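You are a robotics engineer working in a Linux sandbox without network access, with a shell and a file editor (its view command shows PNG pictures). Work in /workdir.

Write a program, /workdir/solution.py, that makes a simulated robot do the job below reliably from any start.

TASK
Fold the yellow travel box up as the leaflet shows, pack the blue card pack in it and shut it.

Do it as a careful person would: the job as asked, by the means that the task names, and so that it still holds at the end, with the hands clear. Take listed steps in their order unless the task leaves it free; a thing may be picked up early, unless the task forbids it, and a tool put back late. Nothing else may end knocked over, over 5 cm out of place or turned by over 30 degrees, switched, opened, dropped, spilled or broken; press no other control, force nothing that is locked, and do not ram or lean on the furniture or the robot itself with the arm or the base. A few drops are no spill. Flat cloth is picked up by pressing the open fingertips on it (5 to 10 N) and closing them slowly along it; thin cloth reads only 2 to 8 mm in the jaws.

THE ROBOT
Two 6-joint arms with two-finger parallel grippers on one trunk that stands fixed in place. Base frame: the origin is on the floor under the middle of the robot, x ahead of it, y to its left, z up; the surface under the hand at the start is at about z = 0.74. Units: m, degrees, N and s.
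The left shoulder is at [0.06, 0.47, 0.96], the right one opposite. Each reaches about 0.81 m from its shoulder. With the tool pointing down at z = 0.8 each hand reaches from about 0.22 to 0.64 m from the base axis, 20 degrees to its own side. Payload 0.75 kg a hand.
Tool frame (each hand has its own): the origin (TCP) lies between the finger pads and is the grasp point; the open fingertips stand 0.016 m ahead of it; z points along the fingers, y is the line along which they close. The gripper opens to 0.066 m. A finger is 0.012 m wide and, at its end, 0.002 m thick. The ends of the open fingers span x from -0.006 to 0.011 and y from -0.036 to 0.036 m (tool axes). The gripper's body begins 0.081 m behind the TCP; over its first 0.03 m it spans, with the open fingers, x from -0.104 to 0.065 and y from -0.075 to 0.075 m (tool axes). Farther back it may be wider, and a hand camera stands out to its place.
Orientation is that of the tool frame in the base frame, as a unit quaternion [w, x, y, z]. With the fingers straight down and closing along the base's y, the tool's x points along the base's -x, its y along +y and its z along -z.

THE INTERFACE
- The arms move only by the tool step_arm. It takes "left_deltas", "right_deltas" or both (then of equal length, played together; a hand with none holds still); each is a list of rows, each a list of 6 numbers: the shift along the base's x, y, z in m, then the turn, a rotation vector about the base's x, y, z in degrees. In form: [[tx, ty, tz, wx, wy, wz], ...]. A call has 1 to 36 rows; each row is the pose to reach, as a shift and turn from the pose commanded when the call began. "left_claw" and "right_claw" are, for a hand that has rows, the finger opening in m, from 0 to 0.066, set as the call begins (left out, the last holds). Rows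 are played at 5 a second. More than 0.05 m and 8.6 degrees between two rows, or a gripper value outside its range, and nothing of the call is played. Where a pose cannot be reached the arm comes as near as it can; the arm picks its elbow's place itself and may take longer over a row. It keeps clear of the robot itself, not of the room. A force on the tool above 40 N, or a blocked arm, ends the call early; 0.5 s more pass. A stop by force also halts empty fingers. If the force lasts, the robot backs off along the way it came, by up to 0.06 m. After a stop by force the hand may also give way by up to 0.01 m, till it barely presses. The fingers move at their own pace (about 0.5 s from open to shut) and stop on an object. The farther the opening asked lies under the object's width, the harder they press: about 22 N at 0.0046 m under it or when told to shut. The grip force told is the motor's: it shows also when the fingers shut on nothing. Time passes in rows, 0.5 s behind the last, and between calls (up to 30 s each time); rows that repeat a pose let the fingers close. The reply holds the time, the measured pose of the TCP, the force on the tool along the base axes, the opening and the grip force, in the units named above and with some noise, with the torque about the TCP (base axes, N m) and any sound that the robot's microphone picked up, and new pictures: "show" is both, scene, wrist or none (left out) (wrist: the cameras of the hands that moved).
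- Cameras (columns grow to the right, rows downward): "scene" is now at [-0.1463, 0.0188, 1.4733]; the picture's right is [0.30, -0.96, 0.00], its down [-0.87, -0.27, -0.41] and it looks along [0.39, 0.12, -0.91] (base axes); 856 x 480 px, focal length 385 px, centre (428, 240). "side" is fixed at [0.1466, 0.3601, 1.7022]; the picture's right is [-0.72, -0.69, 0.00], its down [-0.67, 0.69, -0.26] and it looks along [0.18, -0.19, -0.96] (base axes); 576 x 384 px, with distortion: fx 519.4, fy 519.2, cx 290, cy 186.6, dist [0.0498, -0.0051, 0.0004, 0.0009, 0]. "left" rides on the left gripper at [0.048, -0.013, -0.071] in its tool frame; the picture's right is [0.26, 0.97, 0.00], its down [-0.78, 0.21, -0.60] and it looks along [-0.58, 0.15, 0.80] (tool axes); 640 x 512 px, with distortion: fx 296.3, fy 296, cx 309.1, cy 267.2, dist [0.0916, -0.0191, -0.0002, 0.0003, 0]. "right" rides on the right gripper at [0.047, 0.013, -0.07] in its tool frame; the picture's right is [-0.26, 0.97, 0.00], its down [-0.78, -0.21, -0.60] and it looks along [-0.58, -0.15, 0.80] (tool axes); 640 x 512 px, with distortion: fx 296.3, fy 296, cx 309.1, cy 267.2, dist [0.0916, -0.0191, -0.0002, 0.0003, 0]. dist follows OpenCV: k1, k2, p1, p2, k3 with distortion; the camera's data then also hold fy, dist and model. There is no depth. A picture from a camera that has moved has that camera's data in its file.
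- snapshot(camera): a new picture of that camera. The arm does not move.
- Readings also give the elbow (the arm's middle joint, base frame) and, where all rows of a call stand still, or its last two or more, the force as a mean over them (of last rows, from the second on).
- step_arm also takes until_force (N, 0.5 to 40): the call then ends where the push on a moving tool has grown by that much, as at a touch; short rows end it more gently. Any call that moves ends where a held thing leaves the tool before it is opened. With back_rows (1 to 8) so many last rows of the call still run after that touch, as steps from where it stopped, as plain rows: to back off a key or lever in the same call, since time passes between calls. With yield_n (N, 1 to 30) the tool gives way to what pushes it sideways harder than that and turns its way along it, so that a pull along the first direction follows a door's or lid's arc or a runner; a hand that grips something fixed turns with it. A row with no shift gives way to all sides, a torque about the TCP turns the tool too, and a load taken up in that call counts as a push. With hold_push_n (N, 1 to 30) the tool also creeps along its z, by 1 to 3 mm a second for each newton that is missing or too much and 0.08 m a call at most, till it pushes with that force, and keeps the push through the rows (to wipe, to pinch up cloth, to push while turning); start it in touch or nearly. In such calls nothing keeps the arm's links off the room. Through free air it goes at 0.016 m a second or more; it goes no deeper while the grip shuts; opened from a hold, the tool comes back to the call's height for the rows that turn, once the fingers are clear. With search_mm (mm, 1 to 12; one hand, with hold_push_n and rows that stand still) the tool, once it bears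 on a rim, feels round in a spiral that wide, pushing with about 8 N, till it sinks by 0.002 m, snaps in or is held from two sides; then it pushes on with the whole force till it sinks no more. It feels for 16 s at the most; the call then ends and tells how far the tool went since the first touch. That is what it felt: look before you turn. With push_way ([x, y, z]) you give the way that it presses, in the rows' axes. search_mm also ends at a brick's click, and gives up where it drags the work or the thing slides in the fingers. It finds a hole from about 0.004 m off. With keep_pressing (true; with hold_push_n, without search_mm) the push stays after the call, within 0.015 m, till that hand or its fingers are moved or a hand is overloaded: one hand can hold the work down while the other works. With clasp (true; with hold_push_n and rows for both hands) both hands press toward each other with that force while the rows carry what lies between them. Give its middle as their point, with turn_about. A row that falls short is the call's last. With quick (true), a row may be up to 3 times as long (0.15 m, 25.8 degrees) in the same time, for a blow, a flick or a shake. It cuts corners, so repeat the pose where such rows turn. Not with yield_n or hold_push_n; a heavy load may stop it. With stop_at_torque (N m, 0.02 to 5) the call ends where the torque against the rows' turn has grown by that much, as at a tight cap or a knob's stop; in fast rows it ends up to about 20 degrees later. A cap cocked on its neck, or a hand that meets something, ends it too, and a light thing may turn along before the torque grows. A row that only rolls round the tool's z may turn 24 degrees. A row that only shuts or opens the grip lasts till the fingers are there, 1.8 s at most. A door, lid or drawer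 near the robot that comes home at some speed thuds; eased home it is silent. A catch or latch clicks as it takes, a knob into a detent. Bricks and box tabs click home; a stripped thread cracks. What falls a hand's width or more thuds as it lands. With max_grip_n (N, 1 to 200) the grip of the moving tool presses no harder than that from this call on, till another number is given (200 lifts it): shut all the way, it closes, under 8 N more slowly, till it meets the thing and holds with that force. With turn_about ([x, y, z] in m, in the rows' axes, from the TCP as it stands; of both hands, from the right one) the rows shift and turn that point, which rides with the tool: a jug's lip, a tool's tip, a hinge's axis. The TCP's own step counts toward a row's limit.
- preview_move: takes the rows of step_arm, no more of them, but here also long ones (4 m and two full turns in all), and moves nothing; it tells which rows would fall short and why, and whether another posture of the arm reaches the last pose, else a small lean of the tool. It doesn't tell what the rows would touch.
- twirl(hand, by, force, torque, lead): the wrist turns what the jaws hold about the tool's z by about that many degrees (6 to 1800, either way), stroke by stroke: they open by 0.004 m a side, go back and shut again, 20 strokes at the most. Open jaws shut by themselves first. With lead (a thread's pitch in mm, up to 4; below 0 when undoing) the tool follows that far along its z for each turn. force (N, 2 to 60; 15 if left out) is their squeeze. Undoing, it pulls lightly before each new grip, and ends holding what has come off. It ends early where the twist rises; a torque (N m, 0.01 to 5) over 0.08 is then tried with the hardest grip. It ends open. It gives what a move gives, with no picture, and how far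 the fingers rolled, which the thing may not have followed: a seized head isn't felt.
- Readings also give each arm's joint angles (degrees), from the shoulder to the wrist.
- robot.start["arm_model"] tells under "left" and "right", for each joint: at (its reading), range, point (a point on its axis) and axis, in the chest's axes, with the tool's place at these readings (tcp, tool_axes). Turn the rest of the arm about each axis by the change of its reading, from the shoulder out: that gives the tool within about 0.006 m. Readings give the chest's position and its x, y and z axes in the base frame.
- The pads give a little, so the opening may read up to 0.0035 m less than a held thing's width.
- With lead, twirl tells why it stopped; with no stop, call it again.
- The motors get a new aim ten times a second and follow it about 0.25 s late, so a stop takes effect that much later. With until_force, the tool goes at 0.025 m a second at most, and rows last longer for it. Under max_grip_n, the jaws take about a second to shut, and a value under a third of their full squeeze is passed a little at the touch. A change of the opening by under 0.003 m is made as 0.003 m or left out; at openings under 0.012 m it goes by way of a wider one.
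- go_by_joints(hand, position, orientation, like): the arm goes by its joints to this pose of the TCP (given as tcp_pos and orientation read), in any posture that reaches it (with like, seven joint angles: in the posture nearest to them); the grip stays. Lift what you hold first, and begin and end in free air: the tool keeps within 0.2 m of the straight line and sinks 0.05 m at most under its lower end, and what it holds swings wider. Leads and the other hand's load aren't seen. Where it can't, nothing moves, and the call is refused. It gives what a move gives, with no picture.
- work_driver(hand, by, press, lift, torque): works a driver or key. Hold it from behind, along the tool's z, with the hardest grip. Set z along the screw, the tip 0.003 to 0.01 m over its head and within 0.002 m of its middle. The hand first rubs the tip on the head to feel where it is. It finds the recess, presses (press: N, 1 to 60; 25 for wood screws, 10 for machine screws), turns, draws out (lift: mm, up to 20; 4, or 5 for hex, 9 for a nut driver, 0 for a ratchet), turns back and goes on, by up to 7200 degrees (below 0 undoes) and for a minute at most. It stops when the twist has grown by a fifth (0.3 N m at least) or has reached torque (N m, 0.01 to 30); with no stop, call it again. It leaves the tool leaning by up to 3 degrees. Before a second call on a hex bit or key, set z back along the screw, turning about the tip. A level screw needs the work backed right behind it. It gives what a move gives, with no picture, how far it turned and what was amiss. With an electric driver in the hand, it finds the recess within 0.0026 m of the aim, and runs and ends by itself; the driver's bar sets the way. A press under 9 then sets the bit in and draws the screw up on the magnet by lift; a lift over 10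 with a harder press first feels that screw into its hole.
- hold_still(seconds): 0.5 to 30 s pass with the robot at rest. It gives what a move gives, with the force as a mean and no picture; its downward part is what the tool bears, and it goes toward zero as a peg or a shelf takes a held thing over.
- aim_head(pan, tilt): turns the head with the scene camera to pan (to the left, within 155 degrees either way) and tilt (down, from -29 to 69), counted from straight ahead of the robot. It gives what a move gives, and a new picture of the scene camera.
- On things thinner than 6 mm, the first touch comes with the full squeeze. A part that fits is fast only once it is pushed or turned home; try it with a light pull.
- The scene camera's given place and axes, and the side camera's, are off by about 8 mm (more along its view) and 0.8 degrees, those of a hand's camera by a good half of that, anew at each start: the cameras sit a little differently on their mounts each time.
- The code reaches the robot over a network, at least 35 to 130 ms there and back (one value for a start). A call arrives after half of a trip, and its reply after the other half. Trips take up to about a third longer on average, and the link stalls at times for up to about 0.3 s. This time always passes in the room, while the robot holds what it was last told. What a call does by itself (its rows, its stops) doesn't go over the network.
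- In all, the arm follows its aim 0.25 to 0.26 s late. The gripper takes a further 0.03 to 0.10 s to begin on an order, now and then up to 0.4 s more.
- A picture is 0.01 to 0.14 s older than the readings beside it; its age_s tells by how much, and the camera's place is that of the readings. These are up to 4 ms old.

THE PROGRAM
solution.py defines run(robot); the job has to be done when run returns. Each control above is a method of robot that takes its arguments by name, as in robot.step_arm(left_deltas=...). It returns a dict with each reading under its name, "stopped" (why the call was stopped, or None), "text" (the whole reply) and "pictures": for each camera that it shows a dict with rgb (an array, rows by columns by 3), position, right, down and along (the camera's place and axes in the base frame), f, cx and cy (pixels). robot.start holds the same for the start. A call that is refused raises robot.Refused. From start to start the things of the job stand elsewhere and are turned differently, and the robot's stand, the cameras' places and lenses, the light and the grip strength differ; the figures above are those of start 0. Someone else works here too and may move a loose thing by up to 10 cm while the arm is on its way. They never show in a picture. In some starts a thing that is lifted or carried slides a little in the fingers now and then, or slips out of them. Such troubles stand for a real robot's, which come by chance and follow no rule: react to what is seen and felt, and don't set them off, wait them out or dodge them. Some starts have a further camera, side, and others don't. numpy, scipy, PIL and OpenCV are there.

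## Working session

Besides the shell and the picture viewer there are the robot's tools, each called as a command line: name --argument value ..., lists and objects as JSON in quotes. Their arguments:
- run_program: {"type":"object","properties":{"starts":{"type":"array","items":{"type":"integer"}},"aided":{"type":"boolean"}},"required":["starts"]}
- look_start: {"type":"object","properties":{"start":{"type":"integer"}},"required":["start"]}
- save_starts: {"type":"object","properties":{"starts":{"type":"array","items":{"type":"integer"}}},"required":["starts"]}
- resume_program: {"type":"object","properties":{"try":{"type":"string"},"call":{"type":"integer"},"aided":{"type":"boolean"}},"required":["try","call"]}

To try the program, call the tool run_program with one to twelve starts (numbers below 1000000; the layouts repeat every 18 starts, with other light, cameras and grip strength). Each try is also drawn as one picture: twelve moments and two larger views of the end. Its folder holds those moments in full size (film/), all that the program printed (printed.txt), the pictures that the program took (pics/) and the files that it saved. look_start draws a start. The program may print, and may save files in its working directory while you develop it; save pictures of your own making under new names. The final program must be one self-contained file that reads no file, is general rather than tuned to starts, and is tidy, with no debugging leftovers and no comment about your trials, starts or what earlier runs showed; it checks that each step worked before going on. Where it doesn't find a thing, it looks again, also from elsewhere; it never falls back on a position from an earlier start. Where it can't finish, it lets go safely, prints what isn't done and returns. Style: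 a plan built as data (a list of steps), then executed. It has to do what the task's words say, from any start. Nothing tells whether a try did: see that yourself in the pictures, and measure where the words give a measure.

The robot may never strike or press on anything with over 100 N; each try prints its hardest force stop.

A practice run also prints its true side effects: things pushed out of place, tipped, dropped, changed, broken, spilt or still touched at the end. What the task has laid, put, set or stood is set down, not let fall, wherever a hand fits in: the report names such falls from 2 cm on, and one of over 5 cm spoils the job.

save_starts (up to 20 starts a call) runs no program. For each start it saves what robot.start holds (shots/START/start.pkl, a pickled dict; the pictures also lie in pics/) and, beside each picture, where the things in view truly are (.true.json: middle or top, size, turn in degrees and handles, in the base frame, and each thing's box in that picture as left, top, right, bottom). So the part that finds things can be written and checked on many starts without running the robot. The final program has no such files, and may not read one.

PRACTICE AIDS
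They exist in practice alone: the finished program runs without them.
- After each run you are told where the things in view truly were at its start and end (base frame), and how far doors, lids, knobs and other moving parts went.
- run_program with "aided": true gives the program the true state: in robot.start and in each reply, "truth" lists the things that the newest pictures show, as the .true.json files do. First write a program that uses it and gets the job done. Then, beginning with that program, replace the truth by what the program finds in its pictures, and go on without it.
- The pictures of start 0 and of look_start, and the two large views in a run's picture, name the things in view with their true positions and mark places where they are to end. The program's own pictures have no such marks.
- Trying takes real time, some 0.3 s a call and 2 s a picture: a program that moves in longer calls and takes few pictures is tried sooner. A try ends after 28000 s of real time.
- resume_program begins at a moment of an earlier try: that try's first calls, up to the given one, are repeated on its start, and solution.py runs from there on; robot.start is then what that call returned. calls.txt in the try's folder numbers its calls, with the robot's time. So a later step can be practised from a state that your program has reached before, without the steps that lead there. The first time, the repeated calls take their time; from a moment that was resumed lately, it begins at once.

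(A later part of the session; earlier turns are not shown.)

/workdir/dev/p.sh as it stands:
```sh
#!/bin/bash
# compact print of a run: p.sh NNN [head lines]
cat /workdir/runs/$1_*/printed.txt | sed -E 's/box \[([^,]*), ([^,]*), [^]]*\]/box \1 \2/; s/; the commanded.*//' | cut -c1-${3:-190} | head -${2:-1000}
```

```bash
cd /workdir && cat > dev/scan3.py <<'EOF'
import pickle,numpy as np,itertools
R=sum((pickle.load(open(f'/tmp/scan{k}.pkl','rb')) for k in(0,1)),[])
def ev(w,margin,show=False):
    ok=bad=0;errs=[]
    for fn,cam,n,T,A,t in R:
        s=w[0]*t[:,0]+(t[:,1]-w[1]*t[:,2])+w[2]*(t[:,3]-w[3]*t[:,4]);k=s.argmax();m=s[k]-s[np.abs(A-A[k])>10].max()
        if m>margin:
            if abs(A[k]-T)>6:
                bad+=1
                if show: print(fn[14:],n,T,A[k],round(m),t[k].round(),t[np.abs(A-T).argmin()].round())
            else: ok+=1;errs.append(A[k]-T)
    return ok,bad,round(np.std(errs),1)
print(len(R))
out=[]
for w in itertools.product((0,.1,.25,.5),(.2,.4,.55),(.5,1),(.3,.45,.6)):
    out.append((w,[ev(w,m) for m in(4,8,12)]))
for o in sorted(out,key=lambda o:-(o[1][1][0]-10*o[1][1][1]+o[1][0][0]-10*o[1][0][1]))[:10]: print(o)
best=sorted(out,key=lambda o:-(o[1][1][0]-10*o[1][1][1]+o[1][0][0]-10*o[1][0][1]))[0][0];ev(best,5,True)
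import collections
c=collections.Counter()
for fn,cam,n,T,A,t in R:
    w=best;s=w[0]*t[:,0]+(t[:,1]-w[1]*t[:,2])+w[2]*(t[:,3]-w[3]*t[:,4]);k=s.argmax();m=s[k]-s[np.abs(A-A[k])>10].max()
    key=(cam=='scene',n.replace('left ','').replace('right ',''));c[key+('n',)]+=1;c[key+('ok',)]+=m>6
print({k[:2]:(int(c[k[:2]+('ok',)]),c[k]) for k in c if k[2]=='n'})
EOF
python3 dev/scan3.py
```

```text
635
((0.1, 0.55, 1, 0.6), [(270, 14, np.float64(1.6)), (221, 3, np.float64(1.5)), (178, 3, np.float64(1.4))])
((0.25, 0.55, 1, 0.6), [(276, 15, np.float64(1.6)), (243, 5, np.float64(1.5)), (200, 3, np.float64(1.5))])
((0.1, 0.55, 0.5, 0.3), [(250, 11, np.float64(1.5)), (197, 3, np.float64(1.5)), (161, 3, np.float64(1.3))])
((0.1, 0.55, 0.5, 0.45), [(254, 12, np.float64(1.5)), (197, 3, np.float64(1.5)), (162, 2, np.float64(1.3))])
((0.1, 0.55, 0.5, 0.6), [(254, 13, np.float64(1.6)), (193, 3, np.float64(1.5)), (162, 2, np.float64(1.3))])
((0.1, 0.4, 1, 0.6), [(266, 17, np.float64(1.6)), (224, 4, np.float64(1.5)), (178, 3, np.float64(1.4))])
((0.1, 0.55, 1, 0.45), [(262, 18, np.float64(1.5)), (223, 3, np.float64(1.4)), (179, 3, np.float64(1.3))])
((0.25, 0.55, 1, 0.45), [(271, 19, np.float64(1.6)), (243, 5, np.float64(1.4)), (199, 3, np.float64(1.4))])
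((0.25, 0.55, 0.5, 0.3), [(256, 16, np.float64(1.5)), (214, 4, np.float64(1.5)), (186, 3, np.float64(1.4))])
((0.1, 0.4, 0.5, 0.45), [(256, 16, np.float64(1.6)), (203, 3, np.float64(1.5)), (167, 3, np.float64(1.3))])
039_start10/views/068_left.pkl left wing 20.5 28.0 13 [271.  12.  15.   0.   0.] [249.   1.  14.   0.   0.]
054_start10/views/455_right.pkl right wing 45.1 122.0 6 [97. 43. 44.  6.  6.] [95. 36. 41.  7.  7.]
048_start10/views/292_left.pkl left wing 14.5 -2.0 7 [644.  29.  45.   0.   0.] [626.  22.  43.   0.   0.]
044_start10/views/226_right.pkl right wing 8.1 -2.0 7 [279.  12.  16.   0.   0.] [269.   5.  16.   0.   0.]
056_start10/views/515_right.pkl left wing 88.6 26.0 13 [41. 23. 25.  0.  0.] [0. 0. 0. 0. 0.]
054_start10/views/424_right.pkl right wing 45.1 6.0 5 [452.  12.  18.   0.   0.] [459.   7.  18.   5.  11.]
024_start10/views/133_scene.pkl front 68.1 78.0 16 [-1. 57. 57. 53. 58.] [-1.  4.  4.  8.  8.]
042_start10/views/212_left.pkl back 77.1 70.0 6 [1010.   14.   18.   11.   21.] [1009.    4.   16.   12.   21.]
050_start10/views/294_left.pkl left wing 14.5 6.0 6 [730.  23.  43.   0.   0.] [724.  22.  44.   0.   0.]
043_start10/views/222_right.pkl right wing 8.1 -2.0 6 [252.  10.  15.   0.   0.] [242.   3.  15.   0.   0.]
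{(False, 'front'): (52, 77), (False, 'back'): (70, 118), (False, 'lid'): (46, 78), (False, 'back ear'): (6, 71), (False, 'front ear'): (9, 106), (False, 'wing'): (35, 125), (False, 'tuck'): (13, 29), (False, 'outer'): (22, 27), (True, 'front'): (1, 1), (True, 'back'): (2, 2), (True, 'wing'): (0, 1)}
```

```bash
cd /workdir && for r in 049 050 051; do echo == $r; dev/p.sh $r 100 250 | grep -v "chose\|CK" | sed -E 's/ (lw|rw|tf|lid)=[-0-9]+//g; s/\| bel.*//' | tail -22; done; cat dev/f2.py dev/f3.py dev/f6.py dev/f7.py
```

```text
== 049
   truth: box 0.422 0.039 -7 t0 back=88 front=88 lbe=86 lfe=91 rbe=90 rfe=90 ri=1 ro=33 rt=1
[0] level: tip [ -33.5 -102.1   32.5] f [-3. -2.  3.] w 50 box 0.423 0.038 -7 t0 back=88 front=88 lbe=86 lfe=91 rbe=90 rfe=90 ri=13 ro=90 rt=64 
[1] down (54, 49, 22, 42): tip [-33.9 -99.9  28.7] f [-2. -3.  1.] w 50 box 0.423 0.038 -7 t0 back=88 front=88 lbe=86 lfe=91 rbe=90 rfe=90 ri=11 ro=90 rt=83 
[2] down (55, 39, 13, 38): tip [-35.7 -96.5  27.1] f [-0. -3.  2.] w 42 box 0.423 0.038 -7 t0 back=88 front=87 lbe=86 lfe=91 rbe=90 rfe=90 ri=11 ro=90 rt=100 
[3] down (60, 29, 9, 32): tip [-36.1 -95.4  22.9] f [-1. -4.  3.] w 38 box 0.423 0.038 -7 t0 back=88 front=87 lbe=86 lfe=91 rbe=90 rfe=90 ri=23 ro=90 rt=102 
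[4] down (67, 22, 6, 25): tip [-37.2 -95.   19.6] f [-2. -3.  2.] w 32 box 0.423 0.038 -7 t0 back=88 front=87 lbe=86 lfe=91 rbe=90 rfe=90 ri=36 ro=90 rt=103 
[5] down (76, 20, 4, 16): tip [-38.1 -95.2  18.9] f [-1. -2.  2.] w 26 box 0.423 0.038 -7 t0 back=88 front=87 lbe=86 lfe=91 rbe=90 rfe=90 ri=48 ro=90 rt=102 
[6] down (85, 20, 3, 6): tip [-39.3 -84.2  21.4] f [ 1.  1. -1.] w 16 box 0.423 0.038 -7 t0 back=88 front=87 lbe=86 lfe=91 rbe=89 rfe=89 ri=61 ro=89 rt=101 
[7] shut: tip [-39.4 -83.9  21.8] f [1. 2. 0.] w 14 box 0.423 0.038 -7 t0 back=88 front=87 lbe=86 lfe=91 rbe=89 rfe=89 ri=62 ro=89 rt=100 
[8] push 10: tip [-38.1 -85.   21.6] f [ 2.  3. 13.] w 14 box 0.423 0.037 -7 t0 back=88 front=87 lbe=86 lfe=91 rbe=89 rfe=89 ri=65 ro=89 rt=98 
[9] push 22: tip [-37.8 -86.3  22.1] f [ 3.  3. 26.] w 10 box 0.423 0.038 -7 t0 back=88 front=87 lbe=86 lfe=91 lo=1 rbe=89 rfe=89 ri=85 ro=89 rt=84 
  SOUND 253 heard: click, click
[10] push 32: tip [-37.5 -88.2  20. ] f [ 3.  5. 29.] w 6 box 0.424 0.04 -7 t4 back=87 front=87 lbe=85 lfe=91 rbe=90 rfe=90 ri=90 ro=90 rt=91 
[11] opened: tip [ -36.9 -101.6   19.9] f [ 1.  0. -2.] w 30 box 0.424 0.038 -7 t0 back=87 front=87 lbe=85 lfe=91 rbe=90 rfe=90 ri=89 ro=89 rt=91 
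[12] done: tip [ -54.2 -108.5   90.7] f [ 1.  2. -1.] w 30 box 0.424 0.038 -7 t0 back=87 front=87 lbe=85 lfe=91 rfe=90 ri=89 ro=89 rt=91 
   truth: box 0.424 0.038 -7 t0 back=87 front=87 lbe=85 lfe=91 rfe=90 ri=89 ro=89 rt=91
== 050
[2] back: tip [ 59.5 -67.3  60.9] f [ 6.  2. -2.] w 1 box 0.423 0.038 -8 t0 back=91 front=87 lbe=85 lfe=91 rbe=90 rfe=90 ri=89 ro=90 rt=91 
[3] rest: tip [  95.  -135.    82.5] f [ 4.  2. -1.] w 40 box 0.423 0.038 -8 t0 back=91 front=87 lbe=85 lfe=91 rbe=90 rfe=90 ri=89 ro=90 rt=91 
   truth: box 0.423 0.038 -8 t0 back=91 front=87 lbe=85 lfe=91 rbe=90 rfe=90 ri=89 ro=90 rt=91
[4] wedged 1.7 -4.8 1.3: tip [ -6.3 182.9   0.3] f [1. 3. 1.] w 56 box 0.425 0.037 -8 t0 back=91 front=88 lbe=85 lfe=91 li=2 lo=4 lt=2 rbe=90 rfe=90 ri=89 ro=89 rt=91 
[5] left outer: tip [ -9.4 117.8  80.6] f [-3.  1.  1.] w 56 box 0.425 0.037 -8 t0 back=90 front=88 lbe=88 lfe=91 li=7 lo=66 lt=8 rbe=90 rfe=90 ri=89 ro=89 rt=91 
[6] rest 35: tip [ -9.3 195.4  65.7] f [ 4. -1. -2.] w 56 box 0.425 0.037 -8 t0 back=90 front=88 lfe=91 li=1 lo=34 lt=1 rbe=90 rfe=90 ri=89 ro=89 rt=91 
   truth: box 0.425 0.037 -8 t0 back=90 front=88 lfe=91 li=1 lo=34 lt=1 rbe=90 rfe=90 ri=89 ro=89 rt=91
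[7] level: tip [-34.2 102.8  32.3] f [-3.  2.  3.] w 50 box 0.427 0.038 -8 t0 back=90 front=88 lbe=90 lfe=91 li=13 lo=90 lt=64 rbe=90 rfe=90 ri=89 ro=89 rt=91 
[8] shut: tip [-37.9  84.3  16.8] f [-2.  2.  2.] w 16 box 0.427 0.038 -8 t0 back=90 front=88 lbe=90 lfe=90 li=58 lo=90 lt=102 rbe=90 rfe=90 ri=89 ro=89 rt=91 
[9] grip 8: tip [-37.6  84.8  16.8] f [-1.  1.  3.] w 16 box 0.427 0.038 -8 t0 back=90 front=88 lbe=90 lfe=89 li=63 lo=89 lt=100 rbe=90 rfe=90 ri=89 ro=89 rt=91 
[10] push 10: tip [-38.1  84.6  16.3] f [ 4. -4.  8.] w 16 box 0.427 0.038 -8 t0 back=90 front=88 lbe=90 lfe=89 li=63 lo=89 lt=100 rbe=90 rfe=90 ri=89 ro=89 rt=91 
[11] grip 200: tip [-35.6  84.5  18.5] f [ 2. -1. -2.] w 5 box 0.429 0.033 -8 t0 back=90 front=88 lbe=90 lfe=90 li=108 lo=90 lt=72 rbe=90 rfe=90 ri=89 ro=89 rt=91 
[12] push 15: tip [-38.3  85.8  16.6] f [ 5. -4. 14.] w 5 box 0.427 0.035 -8 t1 back=90 front=88 lbe=90 lfe=90 li=107 lo=90 lt=73 rbe=90 rfe=90 ri=89 ro=89 rt=91 
[13] grip 200: tip [-37.6  85.8  18.4] f [ 0.  1. -1.] w 5 box 0.427 0.034 -8 t0 back=90 front=88 lbe=90 lfe=90 li=108 lo=90 lt=72 rbe=90 rfe=90 ri=89 ro=89 rt=90 
[14] push 22: tip [-38.2  86.1  16.3] f [ 6. -5. 22.] w 5 box 0.428 0.035 -7 t1 back=90 front=88 lbe=90 lfe=90 li=106 lo=90 lt=74 rbe=90 rfe=90 ri=89 ro=89 rt=90 
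[15] grip 200: tip [-37.3  86.2  18.3] f [-1.  1. -2.] w 5 box 0.428 0.035 -8 t0 back=90 front=88 lbe=90 lfe=90 li=107 lo=90 lt=74 rbe=90 rfe=90 ri=89 ro=89 rt=90 
[16] push 28: tip [-37.8  86.9  15.8] f [ 4. -4. 26.] w 5 box 0.429 0.036 -7 t1 back=90 front=88 lbe=90 lfe=90 li=104 lo=90 lt=76 rbe=90 rfe=90 ri=89 ro=89 rt=90 
[17] grip 200: tip [-35.6  86.5  17.6] f [ 0. -1. -1.] w 5 box 0.43 0.035 -7 t1 back=90 front=88 lbe=90 lfe=90 li=103 lo=90 lt=77 rbe=90 rfe=90 ri=89 ro=89 rt=90 
[18] push 32: tip [-38.6  87.3  15.2] f [ 5. -4. 28.] w 5 box 0.428 0.037 -7 t1 back=90 front=88 lbe=90 lfe=90 li=99 lo=90 lt=81 rbe=90 rfe=90 ri=89 ro=89 rt=90 
[19] opened: tip [-36.6  87.1  17.7] f [ 0. -0. -1.] w 30 box 0.427 0.037 -8 t0 back=90 front=88 lbe=90 lfe=90 li=97 lo=89 lt=82 rbe=90 rfe=90 ri=89 ro=89 rt=90 
[20] done: tip [-53.6  87.9  90.9] f [ 3. -3. -1.] w 30 box 0.427 0.037 -8 t0 back=90 front=88 lbe=90 lfe=90 li=97 lo=89 lt=82 rbe=90 rfe=90 ri=89 ro=89 rt=90 
   truth: box 0.427 0.037 -8 t0 back=90 front=88 lbe=90 lfe=90 li=97 lo=89 lt=82 rbe=90 rfe=90 ri=89 ro=89 rt=90
== 051
   truth: box 0.427 0.037 -8 t0 back=90 front=88 lbe=90 li=97 lo=89 rfe=90 ri=89 ro=89 rt=90
[0] above: tip [-4.6 88.6 54.8] f [ 1. -1.  1.] w 0 box 0.427 0.037 -8 t0 back=90 front=88 lbe=90 lfe=90 li=97 lo=89 lt=82 rfe=90 ri=89 ro=89 rt=90 
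  SOUND 346 heard: click, click
[1] press 4: tip [-5.9 89.4 48.3] f [-1. -1.  7.] w 0 box 0.427 0.037 -8 t0 back=90 front=89 lbe=90 lfe=90 li=90 lo=90 lt=89 rfe=90 ri=89 ro=89 rt=90 
[2] press 8: tip [-6.  89.3 48.1] f [-1.  0. 11.] w 0 box 0.427 0.037 -8 t0 back=90 front=89 lbe=90 lfe=90 li=90 lo=89 lt=89 rfe=90 ri=89 ro=89 rt=90 
[3] press 12: tip [-6.  89.4 48.1] f [ 1. -1. 11.] w 0 box 0.427 0.037 -8 t0 back=90 front=89 lbe=90 lfe=90 li=90 lo=89 lt=89 rfe=90 ri=89 ro=89 rt=90 
[4] press 16: tip [-6.1 90.5 47.5] f [ 2. -2. 15.] w 0 box 0.427 0.037 -8 t1 back=90 front=89 lbe=90 lfe=90 li=90 lo=90 lt=91 rfe=90 ri=89 ro=89 rt=90 
[5] press 20: tip [-6.3 91.  47.3] f [ 1.  0. 23.] w 0 box 0.427 0.037 -8 t2 back=90 front=89 lbe=90 lfe=90 li=87 lo=90 lt=93 rfe=90 ri=89 ro=89 rt=90 
[6] press 25: tip [-6.  92.9 46.8] f [ 2. -1. 29.] w 0 box 0.427 0.037 -8 t5 back=90 front=89 lbe=90 lfe=90 li=85 lo=90 lt=96 rfe=90 ri=89 ro=89 rt=90 
[7] press 30: tip [-6.  94.5 46. ] f [ 3. -2. 36.] w 0 box 0.427 0.037 -8 t7 back=90 front=89 lbe=90 lfe=90 li=83 lo=89 lt=98 rfe=90 ri=89 ro=89 rt=90 
   truth: box 0.428 0.037 -8 t0 back=90 front=89 lbe=90 lfe=90 li=83 lo=90 lt=97 rfe=90 ri=89 ro=89 rt=90
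def run(robot):
    g=begin(robot);rng=np.random.default_rng(1);out=[]
    for h in HANDS: g.jump(h,parking(h))
    for p,hd,lean,to in(((.5,.17),0,15,90),((.27,.13),90,15,180),((.37,.24),0,20,90),((.4,.15),-170,12,180),((.37,.13),-90,40,70),((.3,.25),-40,0,0)):
        T={h:hand_at([p[0],p[1]*SIDE[h],.87],attitude(hd*SIDE[h],lean,to*SIDE[h])) for h in HANDS}
        for h in HANDS: g.swing(h,np.linspace(g.joints(h),g.arms[h].kinematics.posture(T[h])[0],20))
        for k in range(14):
            rows={}
            for h in HANDS:
                a=g.arms[h];s=rng.choice([-1,1],6);s[2]=s[2] if k%2 else -s[1]
                d=s*np.array([1.2,1.2,1.5,2,2,2])*DEG;q0=a.kinematics.posture(T[h])[0]
                rows[h]=[(q,np.zeros(3)) for q in np.vstack([np.linspace(a.aim,q0-d,3)[1:],np.linspace(q0-d,q0+d*rng.uniform(0,.6),6)[1:]])]
            g.follow(rows);rec={h:[a.kinematics.solve(a.command,a.joints)[0],a.lead.copy(),a.kinematics.gravity(a.aim),a.aim,a.joints,a.force] for h,a in g.arms.items()}
            if k%5==0:
                g.take(g.robot.hold_still(seconds=2))
                for h in HANDS: rec[h].append(g.arms[h].joints)
            out.append(rec)
    pickle.dump(out,open('id.pkl','wb'))
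def lift(g,h,flaps,angles,notes,tries=3):
    flap,flip=g.plan_lift(h,flaps,angles)
    for k in range(tries):
        depth=g.scoop(h,flap,flip);last=4
        for a in notes:
            g.move({h:[g.on_box(*flap.stop(x,flip)) for x in np.linspace(last,a,5)[1:]]},speed=.02 if a<=20 else .04,spin=20);g.note(f'{a}');last=a
            t=g.robot.truth.get(flap.crease)
            if t and t['now']<a*.3 and a>10: break
        else: return flap,flip
        g.move({h:[drawn_back(g.aim(h),.02)]})
    raise Failed('no lift')
def run(robot):
    g=begin(robot,'018_start10/ck_placed.pkl')
    h='left';flap,flip=lift(g,h,[(0,wing_flap(1),1),(.003,wing_flap(1),-1)],[0,12,30,50,70,90],[20,55,90],2)
    g.move({h:[g.on_box(flap.stop(x,flip)[0]) for x in (80,70,60)]},speed=.04)
    g.move({h:[drawn_back(g.aim(h),.05)]});g.note('away','scene');g.truths();g.ck('back')
    flap,flip=lift(g,h,[(0,front_flap(55),1),(.003,front_flap(55),-1)],[0,30,60,90],[20,55,90],3)
    g.move({h:[g.on_box(flap.stop(x,flip)[0]) for x in (80,70,60)]},speed=.04)
    g.move({h:[drawn_back(g.aim(h),.05)]});g.note('away','scene');g.truths();g.ck('front')
def run(robot):
    g=begin(robot,'050_start10/ck_left_down.pkl');sync(g)
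    h='left';s=SIDE[h];g.active=h
    ways=[(c,[g.belief.frame()@hand_at(np.array([-5,87.5*s,48])*MM,R)],R) for c,R in [(k*MM,attitude(hd*s,le,to*s)) for k,(hd,le,to) in enumerate([(-90,0,0),(-90,10,180),(90,0,0),(90,10,180)])]]
    R=g.choose(h,ways,0,Room(g.surroundings(),g.box(),arm=[g.body(other(h))]))
    P=lambda w,f=0:g.on_box(hand_at(np.array([-5,87.5*s,w])*MM,R),(0,0,-f))
    g.travel(h,P(90)[0],0,show='wrist');g.look(h)
    g.move({h:[P(54)]});g.note('above')
    for f in (4,8,12,16,20,25,30):
        g.move({h:[P(48,f)]},speed=.02,pause=2);g.note('press %d'%f)
    g.move({h:[P(50),P(90)]},show='wrist');g.look(h);sync(g);g.ck('left_done')
def run(robot):
    g=begin(robot);h='left'
    g.survey();g.calibrate_roughly();g.clear_pack();g.drag_box(NEAR_SPOT);g.calibrate()
    until(g,'left wing',7,lambda:g.scoop(h,WING,30,grid((135,155,175),(20,0,-25,-50))));g.ck('wing')
    for a in (95,105,115,125):
        print(a)
        try: g.plan_lift(h,BACK,np.linspace(4,a,6),grid((-45,-30,-15,0),(0,-20,-40,-60,-80)))
        except Failed as e: print(e)
```

```bash
cd /workdir && python3 - <<'EOF'
import json
for n in range(18):
    d=json.load(open(f'shots/{n}/pics/000_scene.true.json'));d=d if isinstance(d,list) else d['things'];T={t['name']:t for t in d}
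    f=lambda k:(T[k]['centre'][:2],round(T[k]['yaw']+90)) if k in T else None
    print(n,f('yellow travel box'),f('blue card pack'),f('travel box leaflet'),T.get('travel box leaflet',{}).get('size'),[k for k in T if 'travel' not in k and 'pack' not in k])
EOF
```

```text
0 ([0.264, 0.224], -27) ([0.315, -0.048], 25) None None []
1 ([0.344, 0.161], 6) ([0.366, -0.159], -3) None None []
2 ([0.379, 0.239], 32) ([0.422, -0.052], 16) None None []
3 ([0.32, 0.227], 2) ([0.326, -0.077], -31) None None []
4 ([0.338, 0.138], -25) ([0.384, -0.179], -5) None None []
5 ([0.252, 0.172], -34) ([0.324, -0.128], 19) None None []
6 ([0.353, 0.141], 39) ([0.401, -0.103], 20) None None []
7 ([0.233, 0.184], -6) ([0.325, -0.046], 10) None None []
8 ([0.328, 0.211], 36) ([0.323, -0.13], -15) None None []
9 ([0.285, 0.012], 17) ([0.357, -0.223], -30) None None []
10 ([0.398, 0.168], 14) ([0.419, -0.208], 4) None None []
11 ([0.426, 0.14], 38) ([0.419, -0.144], 29) None None []
12 ([0.367, 0.253], 6) ([0.419, -0.06], 1) None None []
13 ([0.368, 0.112], -19) ([0.396, -0.156], 9) None None []
14 ([0.298, 0.186], 39) ([0.374, -0.108], 30) None None []
15 ([0.299, 0.077], 20) ([0.332, -0.166], -21) None None []
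16 ([0.331, 0.125], 5) ([0.399, -0.17], -23) None None []
17 ([0.309, 0.116], -24) ([0.376, -0.179], 28) None None []
```

```bash
cd /workdir && wc -l src/*.py dev/*.py && cat src/10_geometry.py src/20_box.py
```

```text
   177 src/10_geometry.py
   118 src/20_box.py
   314 src/30_vision.py
    65 src/35_things.py
    56 src/38_room.py
   201 src/40_motion.py
   190 src/45_bench.py
   539 src/50_job.py
     6 dev/build.py
  1834 dev/core.py
    57 dev/dry.py
    14 dev/e1.py
    25 dev/e2.py
    30 dev/e3.py
    17 dev/e4.py
    16 dev/e5.py
    21 dev/e6.py
    25 dev/e7.py
    16 dev/e8.py
    31 dev/errfit.py
    12 dev/f1.py
    18 dev/f2.py
    19 dev/f3.py
    26 dev/f4.py
     4 dev/f5.py
    11 dev/f6.py
     8 dev/f7.py
    60 dev/fingfit.py
    75 dev/flatfit.py
    26 dev/fric.py
    14 dev/fric2.py
    22 dev/fv.py
   173 dev/harness.py
    46 dev/kin.py
    40 dev/lib0.py
    34 dev/opt.py
    27 dev/opt3.py
    21 dev/ortho.py
    21 dev/playfit.py
    16 dev/plot.py
    18 dev/scan.py
    36 dev/scan2.py
    24 dev/scan3.py
    19 dev/stiff.py
     4 dev/sub.py
    16 dev/t1.py
    22 dev/t2.py
    12 dev/t3.py
    11 dev/t4.py
    24 dev/t5.py
    15 dev/t6.py
     6 dev/t7.py
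    17 dev/t8.py
     3 dev/t9.py
    21 dev/vt.py
    19 dev/w1.py
    17 dev/w2.py
    11 dev/w3.py
    20 dev/w4.py
     5 dev/w5.py
  4745 total
"""Folds the yellow travel box as the leaflet shows, packs the blue card pack and shuts the lid."""
import re
from dataclasses import dataclass
from functools import lru_cache
from itertools import product

import cv2
import numpy as np
from scipy.ndimage import map_coordinates
from scipy.optimize import minimize
from scipy.spatial import ConvexHull, cKDTree
from scipy.spatial.transform import Rotation

MM = 0.001
DEG = np.pi / 180
HANDS = ("left", "right")
SIDE = {"left": 1, "right": -1}
TABLE_Z = 0.74
X, Y, Z = np.eye(3)


class Failed(Exception):
    """A step could not be done."""


# ---------------------------------------------------------------- geometry

def turn(vector):
    """Rotation matrix of a rotation vector (radians)."""
    x, y, z = vector
    angle = np.sqrt(x * x + y * y + z * z)
    if angle < 1e-12:
        return np.eye(3)
    k = np.array([[0, -z, y], [z, 0, -x], [-y, x, 0]]) / angle
    return np.eye(3) + np.sin(angle) * k + (1 - np.cos(angle)) * k @ k


def rotvec(matrix):
    return Rotation.from_matrix(matrix).as_rotvec()


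def unit(vector):
    vector = np.asarray(vector, float)
    return vector / np.linalg.norm(vector, axis=-1, keepdims=True)


def bearing(degrees):
    return np.array([np.cos(degrees * DEG), np.sin(degrees * DEG), 0])


class Pose:
    """A rigid transform; `a @ b` chains two of them and `a(points)` maps points."""

    def __init__(self, p=(0, 0, 0), R=np.eye(3)):
        self.p, self.R = np.array(p, float), np.array(R, float)

    def __matmul__(self, other):
        return Pose(self.R @ other.p + self.p, self.R @ other.R)

    def __call__(self, points):
        return np.asarray(points) @ self.R.T + self.p

    def inverse(self):
        return Pose(-self.R.T @ self.p, self.R.T)

    def toward(self, other, share):
        return Pose(self.p + share * (other.p - self.p), turn(share * rotvec(other.R @ self.R.T)) @ self.R)

    def gap(self, other):
        return np.linalg.norm(other.p - self.p), np.linalg.norm(rotvec(other.R @ self.R.T))


def about(point, vector):
    """The turn by a rotation vector about a point."""
    R = turn(vector)
    return Pose(point - R @ point, R)


class Kinematics:
    """One arm's six joints, from the model that the robot gives."""
    JOINTS = [0, 1, 3, 4, 5, 6]

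    def __init__(self, start, hand):
        model = start["arm_model"][hand]
        chest = Pose(start["chest position"], np.array(start["chest axes"]).T)
        self.zero = np.array(model["at"])[self.JOINTS] * DEG
        self.range = np.array(model["range"])[self.JOINTS] * DEG
        self.points = chest(np.array(model["point"])[self.JOINTS])
        self.axes = unit(np.array(model["axis"])[self.JOINTS] @ chest.R.T)
        self.tool = chest @ Pose(model["tcp"], turn(rotvec(np.array(model["tool_axes"]).T)))

    def forward(self, q):
        """The tool's pose, and each joint's axis and a point on it."""
        link, axes, points = Pose(), [], []
        for axis, point, angle in zip(self.axes, self.points, q - self.zero):
            axes.append(link.R @ axis)
            points.append(link(point))
            link = link @ about(point, axis * angle)
        return link @ self.tool, np.array(axes), np.array(points)

    def pose(self, q):
        return self.forward(q)[0]

    def solve(self, goal, q):
        """The joint angles nearest to q that give the pose, and how far they miss it."""
        q = np.array(q, float)
        for _ in range(40):
            pose, axes, points = self.forward(q)
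            miss = np.r_[goal.p - pose.p, 0.2 * rotvec(goal.R @ pose.R.T)]
            if np.abs(miss).max() < 1e-5:
                break
            J = np.vstack([np.cross(axes, pose.p - points).T, 0.2 * axes.T])
            step = np.linalg.solve(J.T @ J + 1e-5 * np.eye(6), J.T @ miss)
            q = np.clip(q + step * min(1, 0.3 / np.abs(step).max()), *self.range.T)
        return q, np.linalg.norm(miss)

    def posture(self, goal):
        """The joint angles for a pose with the elbow up and the wrist bent down, and how far they miss it."""
        q = np.array([0, 20, 80, 0, 80, 0]) * DEG
        ahead, wanted = (point - self.points[0] for point in (self.pose(q).p, goal(-WRIST * Z)))
        q[0] = np.arctan2(np.cross(ahead, wanted) @ self.axes[0], ahead[:2] @ wanted[:2])
        tool, axes, _ = self.forward(q)
        upright = Pose(goal(-WRIST * Z) + WRIST * tool.R[:, 2], tool.R)
        q = self.solve(upright, q)[0]
        tool, axes, _ = self.forward(q)
        forearm, along = axes[3] * np.sign(axes[3] @ wanted), goal.R[:, 2]
        pitch_axis = np.cross(forearm, along) * np.sign(np.cross(forearm, tool.R[:, 2]) @ axes[4])
        q[3] += np.arctan2(np.cross(axes[4], pitch_axis) @ axes[3], axes[4] @ pitch_axis)
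        q[4] = np.arccos(np.clip(forearm @ along, -1, 1))
        tool, axes, _ = self.forward(q)
        q[5] += np.arctan2(np.cross(tool.R[:, 0], goal.R[:, 0]) @ axes[5], tool.R[:, 0] @ goal.R[:, 0])
        return self.solve(goal, q)

    def ease(self, q):
        """How far the joints are from their limits, from a straight wrist and from a stretched elbow."""
        return min((self.range[:, 1] - q).min(), (q - self.range[:, 0]).min(), q[4] - 10 * DEG, q[2] - 20 * DEG)

    def gravity(self, q):
        """Roughly the torque of the arm's weight on each joint (N m)."""
        pose, axes, points = self.forward(q)
        masses = [(1, 0.8, (points[1] + points[2]) / 2), (2, 0.35, 0.7 * points[2] + 0.3 * points[4]),
                  (3, 0.4, 0.25 * points[2] + 0.75 * points[4]), (4, 0.1, points[4]),
                  (5, 0.65, pose([-0.015, 0, -0.1]))]
        torque = np.zeros(6)
        for link, mass, place in masses:
            arms = np.cross(place - points[:link + 1], -9.81 * mass * Z)
            torque[:link + 1] += (axes[:link + 1] * arms).sum(1)
        return torque


# The gripper, in its tool frame.
TIP_Z = 16 * MM
TIP_X = 3.7 * MM
WRIST = 206 * MM
WIDE_OPEN = 0.066


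def finger_corner(back, side, face, sign, width):
    """A corner of a finger's section `back` from its tip: side -1/+1 along x, face 0 inner, 1 outer."""
    x = -1.5 * MM - 0.34 * back if side < 0 else 8.9 * MM + 0.19 * back
    return np.array([x, sign * (width / 2 + (0.46 if face else 0.09) * back), TIP_Z - back])


def block(xs, ys, zs):
    return np.array([[x, y, z] for x in xs for y in ys for z in zs]) * MM


def gripper_parts(width):
    """Corners of the convex parts of a hand."""
    parts = []
    for sign in (1, -1):
        inner = sign * (width / 2 / MM + np.array([5, 26]))
        parts.append(np.array([finger_corner(back, side, face, sign, width)
                               for back in (0, 48 * MM) for side in (-1, 1) for face in (0, 1)]))
        parts.append(np.vstack([parts[-1][4:], block((-22, 33), inner, (-42, -52)), block((-20, 20), inner, (-70,))]))
    return parts + [block((-28, 25), (-75, 75), (-100, -70)), block((-35, 35), (-38, 38), (-200, -100)),
                    block((-104, -28), (-24, 24), (-132, -86)), block((25, 66), (-26, 26), (-90, -64))]


# ---------------------------------------------------------------- the box
# Its frame: origin in the middle of the floor, u toward the lid, v to the left, w up. Outlines are in mm.

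CARD = 1.6 * MM


@dataclass
class Panel:
    parent: str
    pivot: np.ndarray
    axis: np.ndarray
    outline: np.ndarray


def make_panels():
    def mirrored(half):
        return half + [(u, -v) for u, v in half[::-1]]

    def panel(parent, pivot, axis, outline):
        return Panel(parent, np.array([*pivot, 0]) * MM, axis, np.array(outline, float) * MM)

    ear = [(57.5, 88.4), (57.5, 135.5), (61, 139), (86.5, 139), (100, 114), (101.5, 88.4)]
    panels = {
        "floor": panel(None, (0, 0), Z, mirrored([(-56, 90.6), (56, 90.6)])),
        "front": panel("floor", (-56, 0), Y, mirrored(
            [(-92, 1.5), (-93.5, 5.5), (-97.5, 9.5), (-103, 11), (-103, 88.4), (-56, 88.4)])),
        "back": panel("floor", (56, 0), -Y, mirrored([(56, 88.4), (103, 88.4), (103, 82.8)])),
        "lid": panel("back", (103, 0), -Y, mirrored([(103, 82.8), (212.7, 82.8), (212.7, 77)])),
        "tuck": panel("lid", (212.7, 0), -Y, mirrored([(212.7, 77), (235, 77), (245, 74), (252, 67), (254.7, 57)])),
    }
    for hand, sign in SIDE.items():
        for name, parent, hinge, outline in [
            ("front ear", "front", 88.4, [(-u, v) for u, v in ear]),
            ("back ear", "back", 88.4, ear),
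            ("outer", "floor", 90.6, [(-55.3, 90.6), (-55.3, 137.8), (55.3, 137.8), (55.3, 90.6)]),
            ("top", hand + " outer", 137.8, [(-54.5, 137.8), (-54.5, 142.6), (54.5, 142.6), (54.5, 137.8)]),
            ("inner", hand + " top", 142.6, [(-54.3, 142.6), (-51.5, 188), (51.5, 188), (54.3, 142.6)]),
            ("wing", "lid", 82.8, [(104.5, 82.8), (107, 92), (115.5, 102), (130, 112.5), (155, 120.5),
                                   (196.5, 120.5), (209.5, 82.8)]),
        ]:
            panels[f"{hand} {name}"] = panel(parent, (0, sign * hinge), sign * X, [(u, sign * v) for u, v in outline])
    return panels


PANELS = make_panels()
NAMES = list(PANELS)
CREASES = NAMES[1:]
SLOTS = [np.array([(a * 18, b * 83), (a * 42, b * 83), (a * 42, b * 87), (a * 18, b * 87)]) * MM
         for a in (1, -1) for b in (1, -1)]


def carried_by(name):
    """The creases that move a panel."""
    return [] if name == "floor" else [name] + carried_by(PANELS[name].parent)


@lru_cache
def moved_by(crease):
    """The panels that a crease moves."""
    return [name for name in CREASES if crease in carried_by(name)]


def fold(frame, angles):
    """Each panel's pose, for the box's frame and its creases' angles."""
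    poses = {"floor": frame}
    for name in CREASES:
        panel = PANELS[name]
        poses[name] = poses[panel.parent] @ about(panel.pivot, panel.axis * angles.get(name, 0))
    return poses


class Blank:
    """The flat blank as a map of panels, and points along the panels' rims."""
    CELL = 0.25 * MM
    CORNER = np.array([-110, -200]) * MM

    def __init__(self):
        self.map = np.full((1600, 1500), -1, np.int32)
        loops = [(k, PANELS[name].outline) for k, name in enumerate(NAMES)] + [(-1, slot) for slot in SLOTS]
        for label, loop in loops:
            cv2.fillPoly(self.map, [np.int32(np.round((loop - self.CORNER) / self.CELL))], label)
        rims = []
        for label, loop in loops:
            for a, b in zip(loop, np.roll(loop, -1, 0)):
                count = int(np.linalg.norm(b - a) / (3 * MM))
                normal = unit([b[1] - a[1], a[0] - b[0]])
                for share in (np.arange(count) + 0.5) / max(count, 1):
                    point = a + share * (b - a)
                    out = normal if self.label(point - 0.6 * MM * normal) == max(label, 0) else -normal
                    beyond = self.label(point + 0.6 * MM * out)
                    if beyond < max(label, 0):
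                        rims.append((max(label, 0), beyond, *point, 0, *out, 0))
        rims = np.array(rims)
        self.panel, self.hinged = rims[:, 0].astype(int), rims[:, 1] >= 0
        self.point, self.normal = rims[:, 2:5], rims[:, 5:]
        places = np.mgrid[-104:256:7, -189:190:7, 0:1].reshape(3, -1).T * MM
        self.inland = {name: places[self.label(places) == k] for k, name in enumerate(NAMES)}

    def label(self, points):
        cells = np.nan_to_num((np.asarray(points)[..., :2] - self.CORNER) / self.CELL + 0.5)
        cells = np.clip(cells, 0, [1499, 1599]).astype(int)
        return self.map[cells[..., 1], cells[..., 0]]

    def cast(self, poses, origin, rays, panels=NAMES):
        """The first panel that each ray meets (-1 for none), and how far off."""
        label, reach = np.full(rays.shape[:-1], -1), np.full(rays.shape[:-1], np.inf)
        for name in panels:
            k = NAMES.index(name)
            start, way = poses[name].inverse()(origin), rays @ poses[name].R
            length = -start[2] / np.where(np.abs(way[..., 2]) < 1e-9, 1e-9, way[..., 2])
            hit = (length > 0) & (length < reach) & (self.label(start + length[..., None] * way) == k)
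            label[hit], reach[hit] = k, length[hit]
        return label, reach


BLANK = Blank()
```

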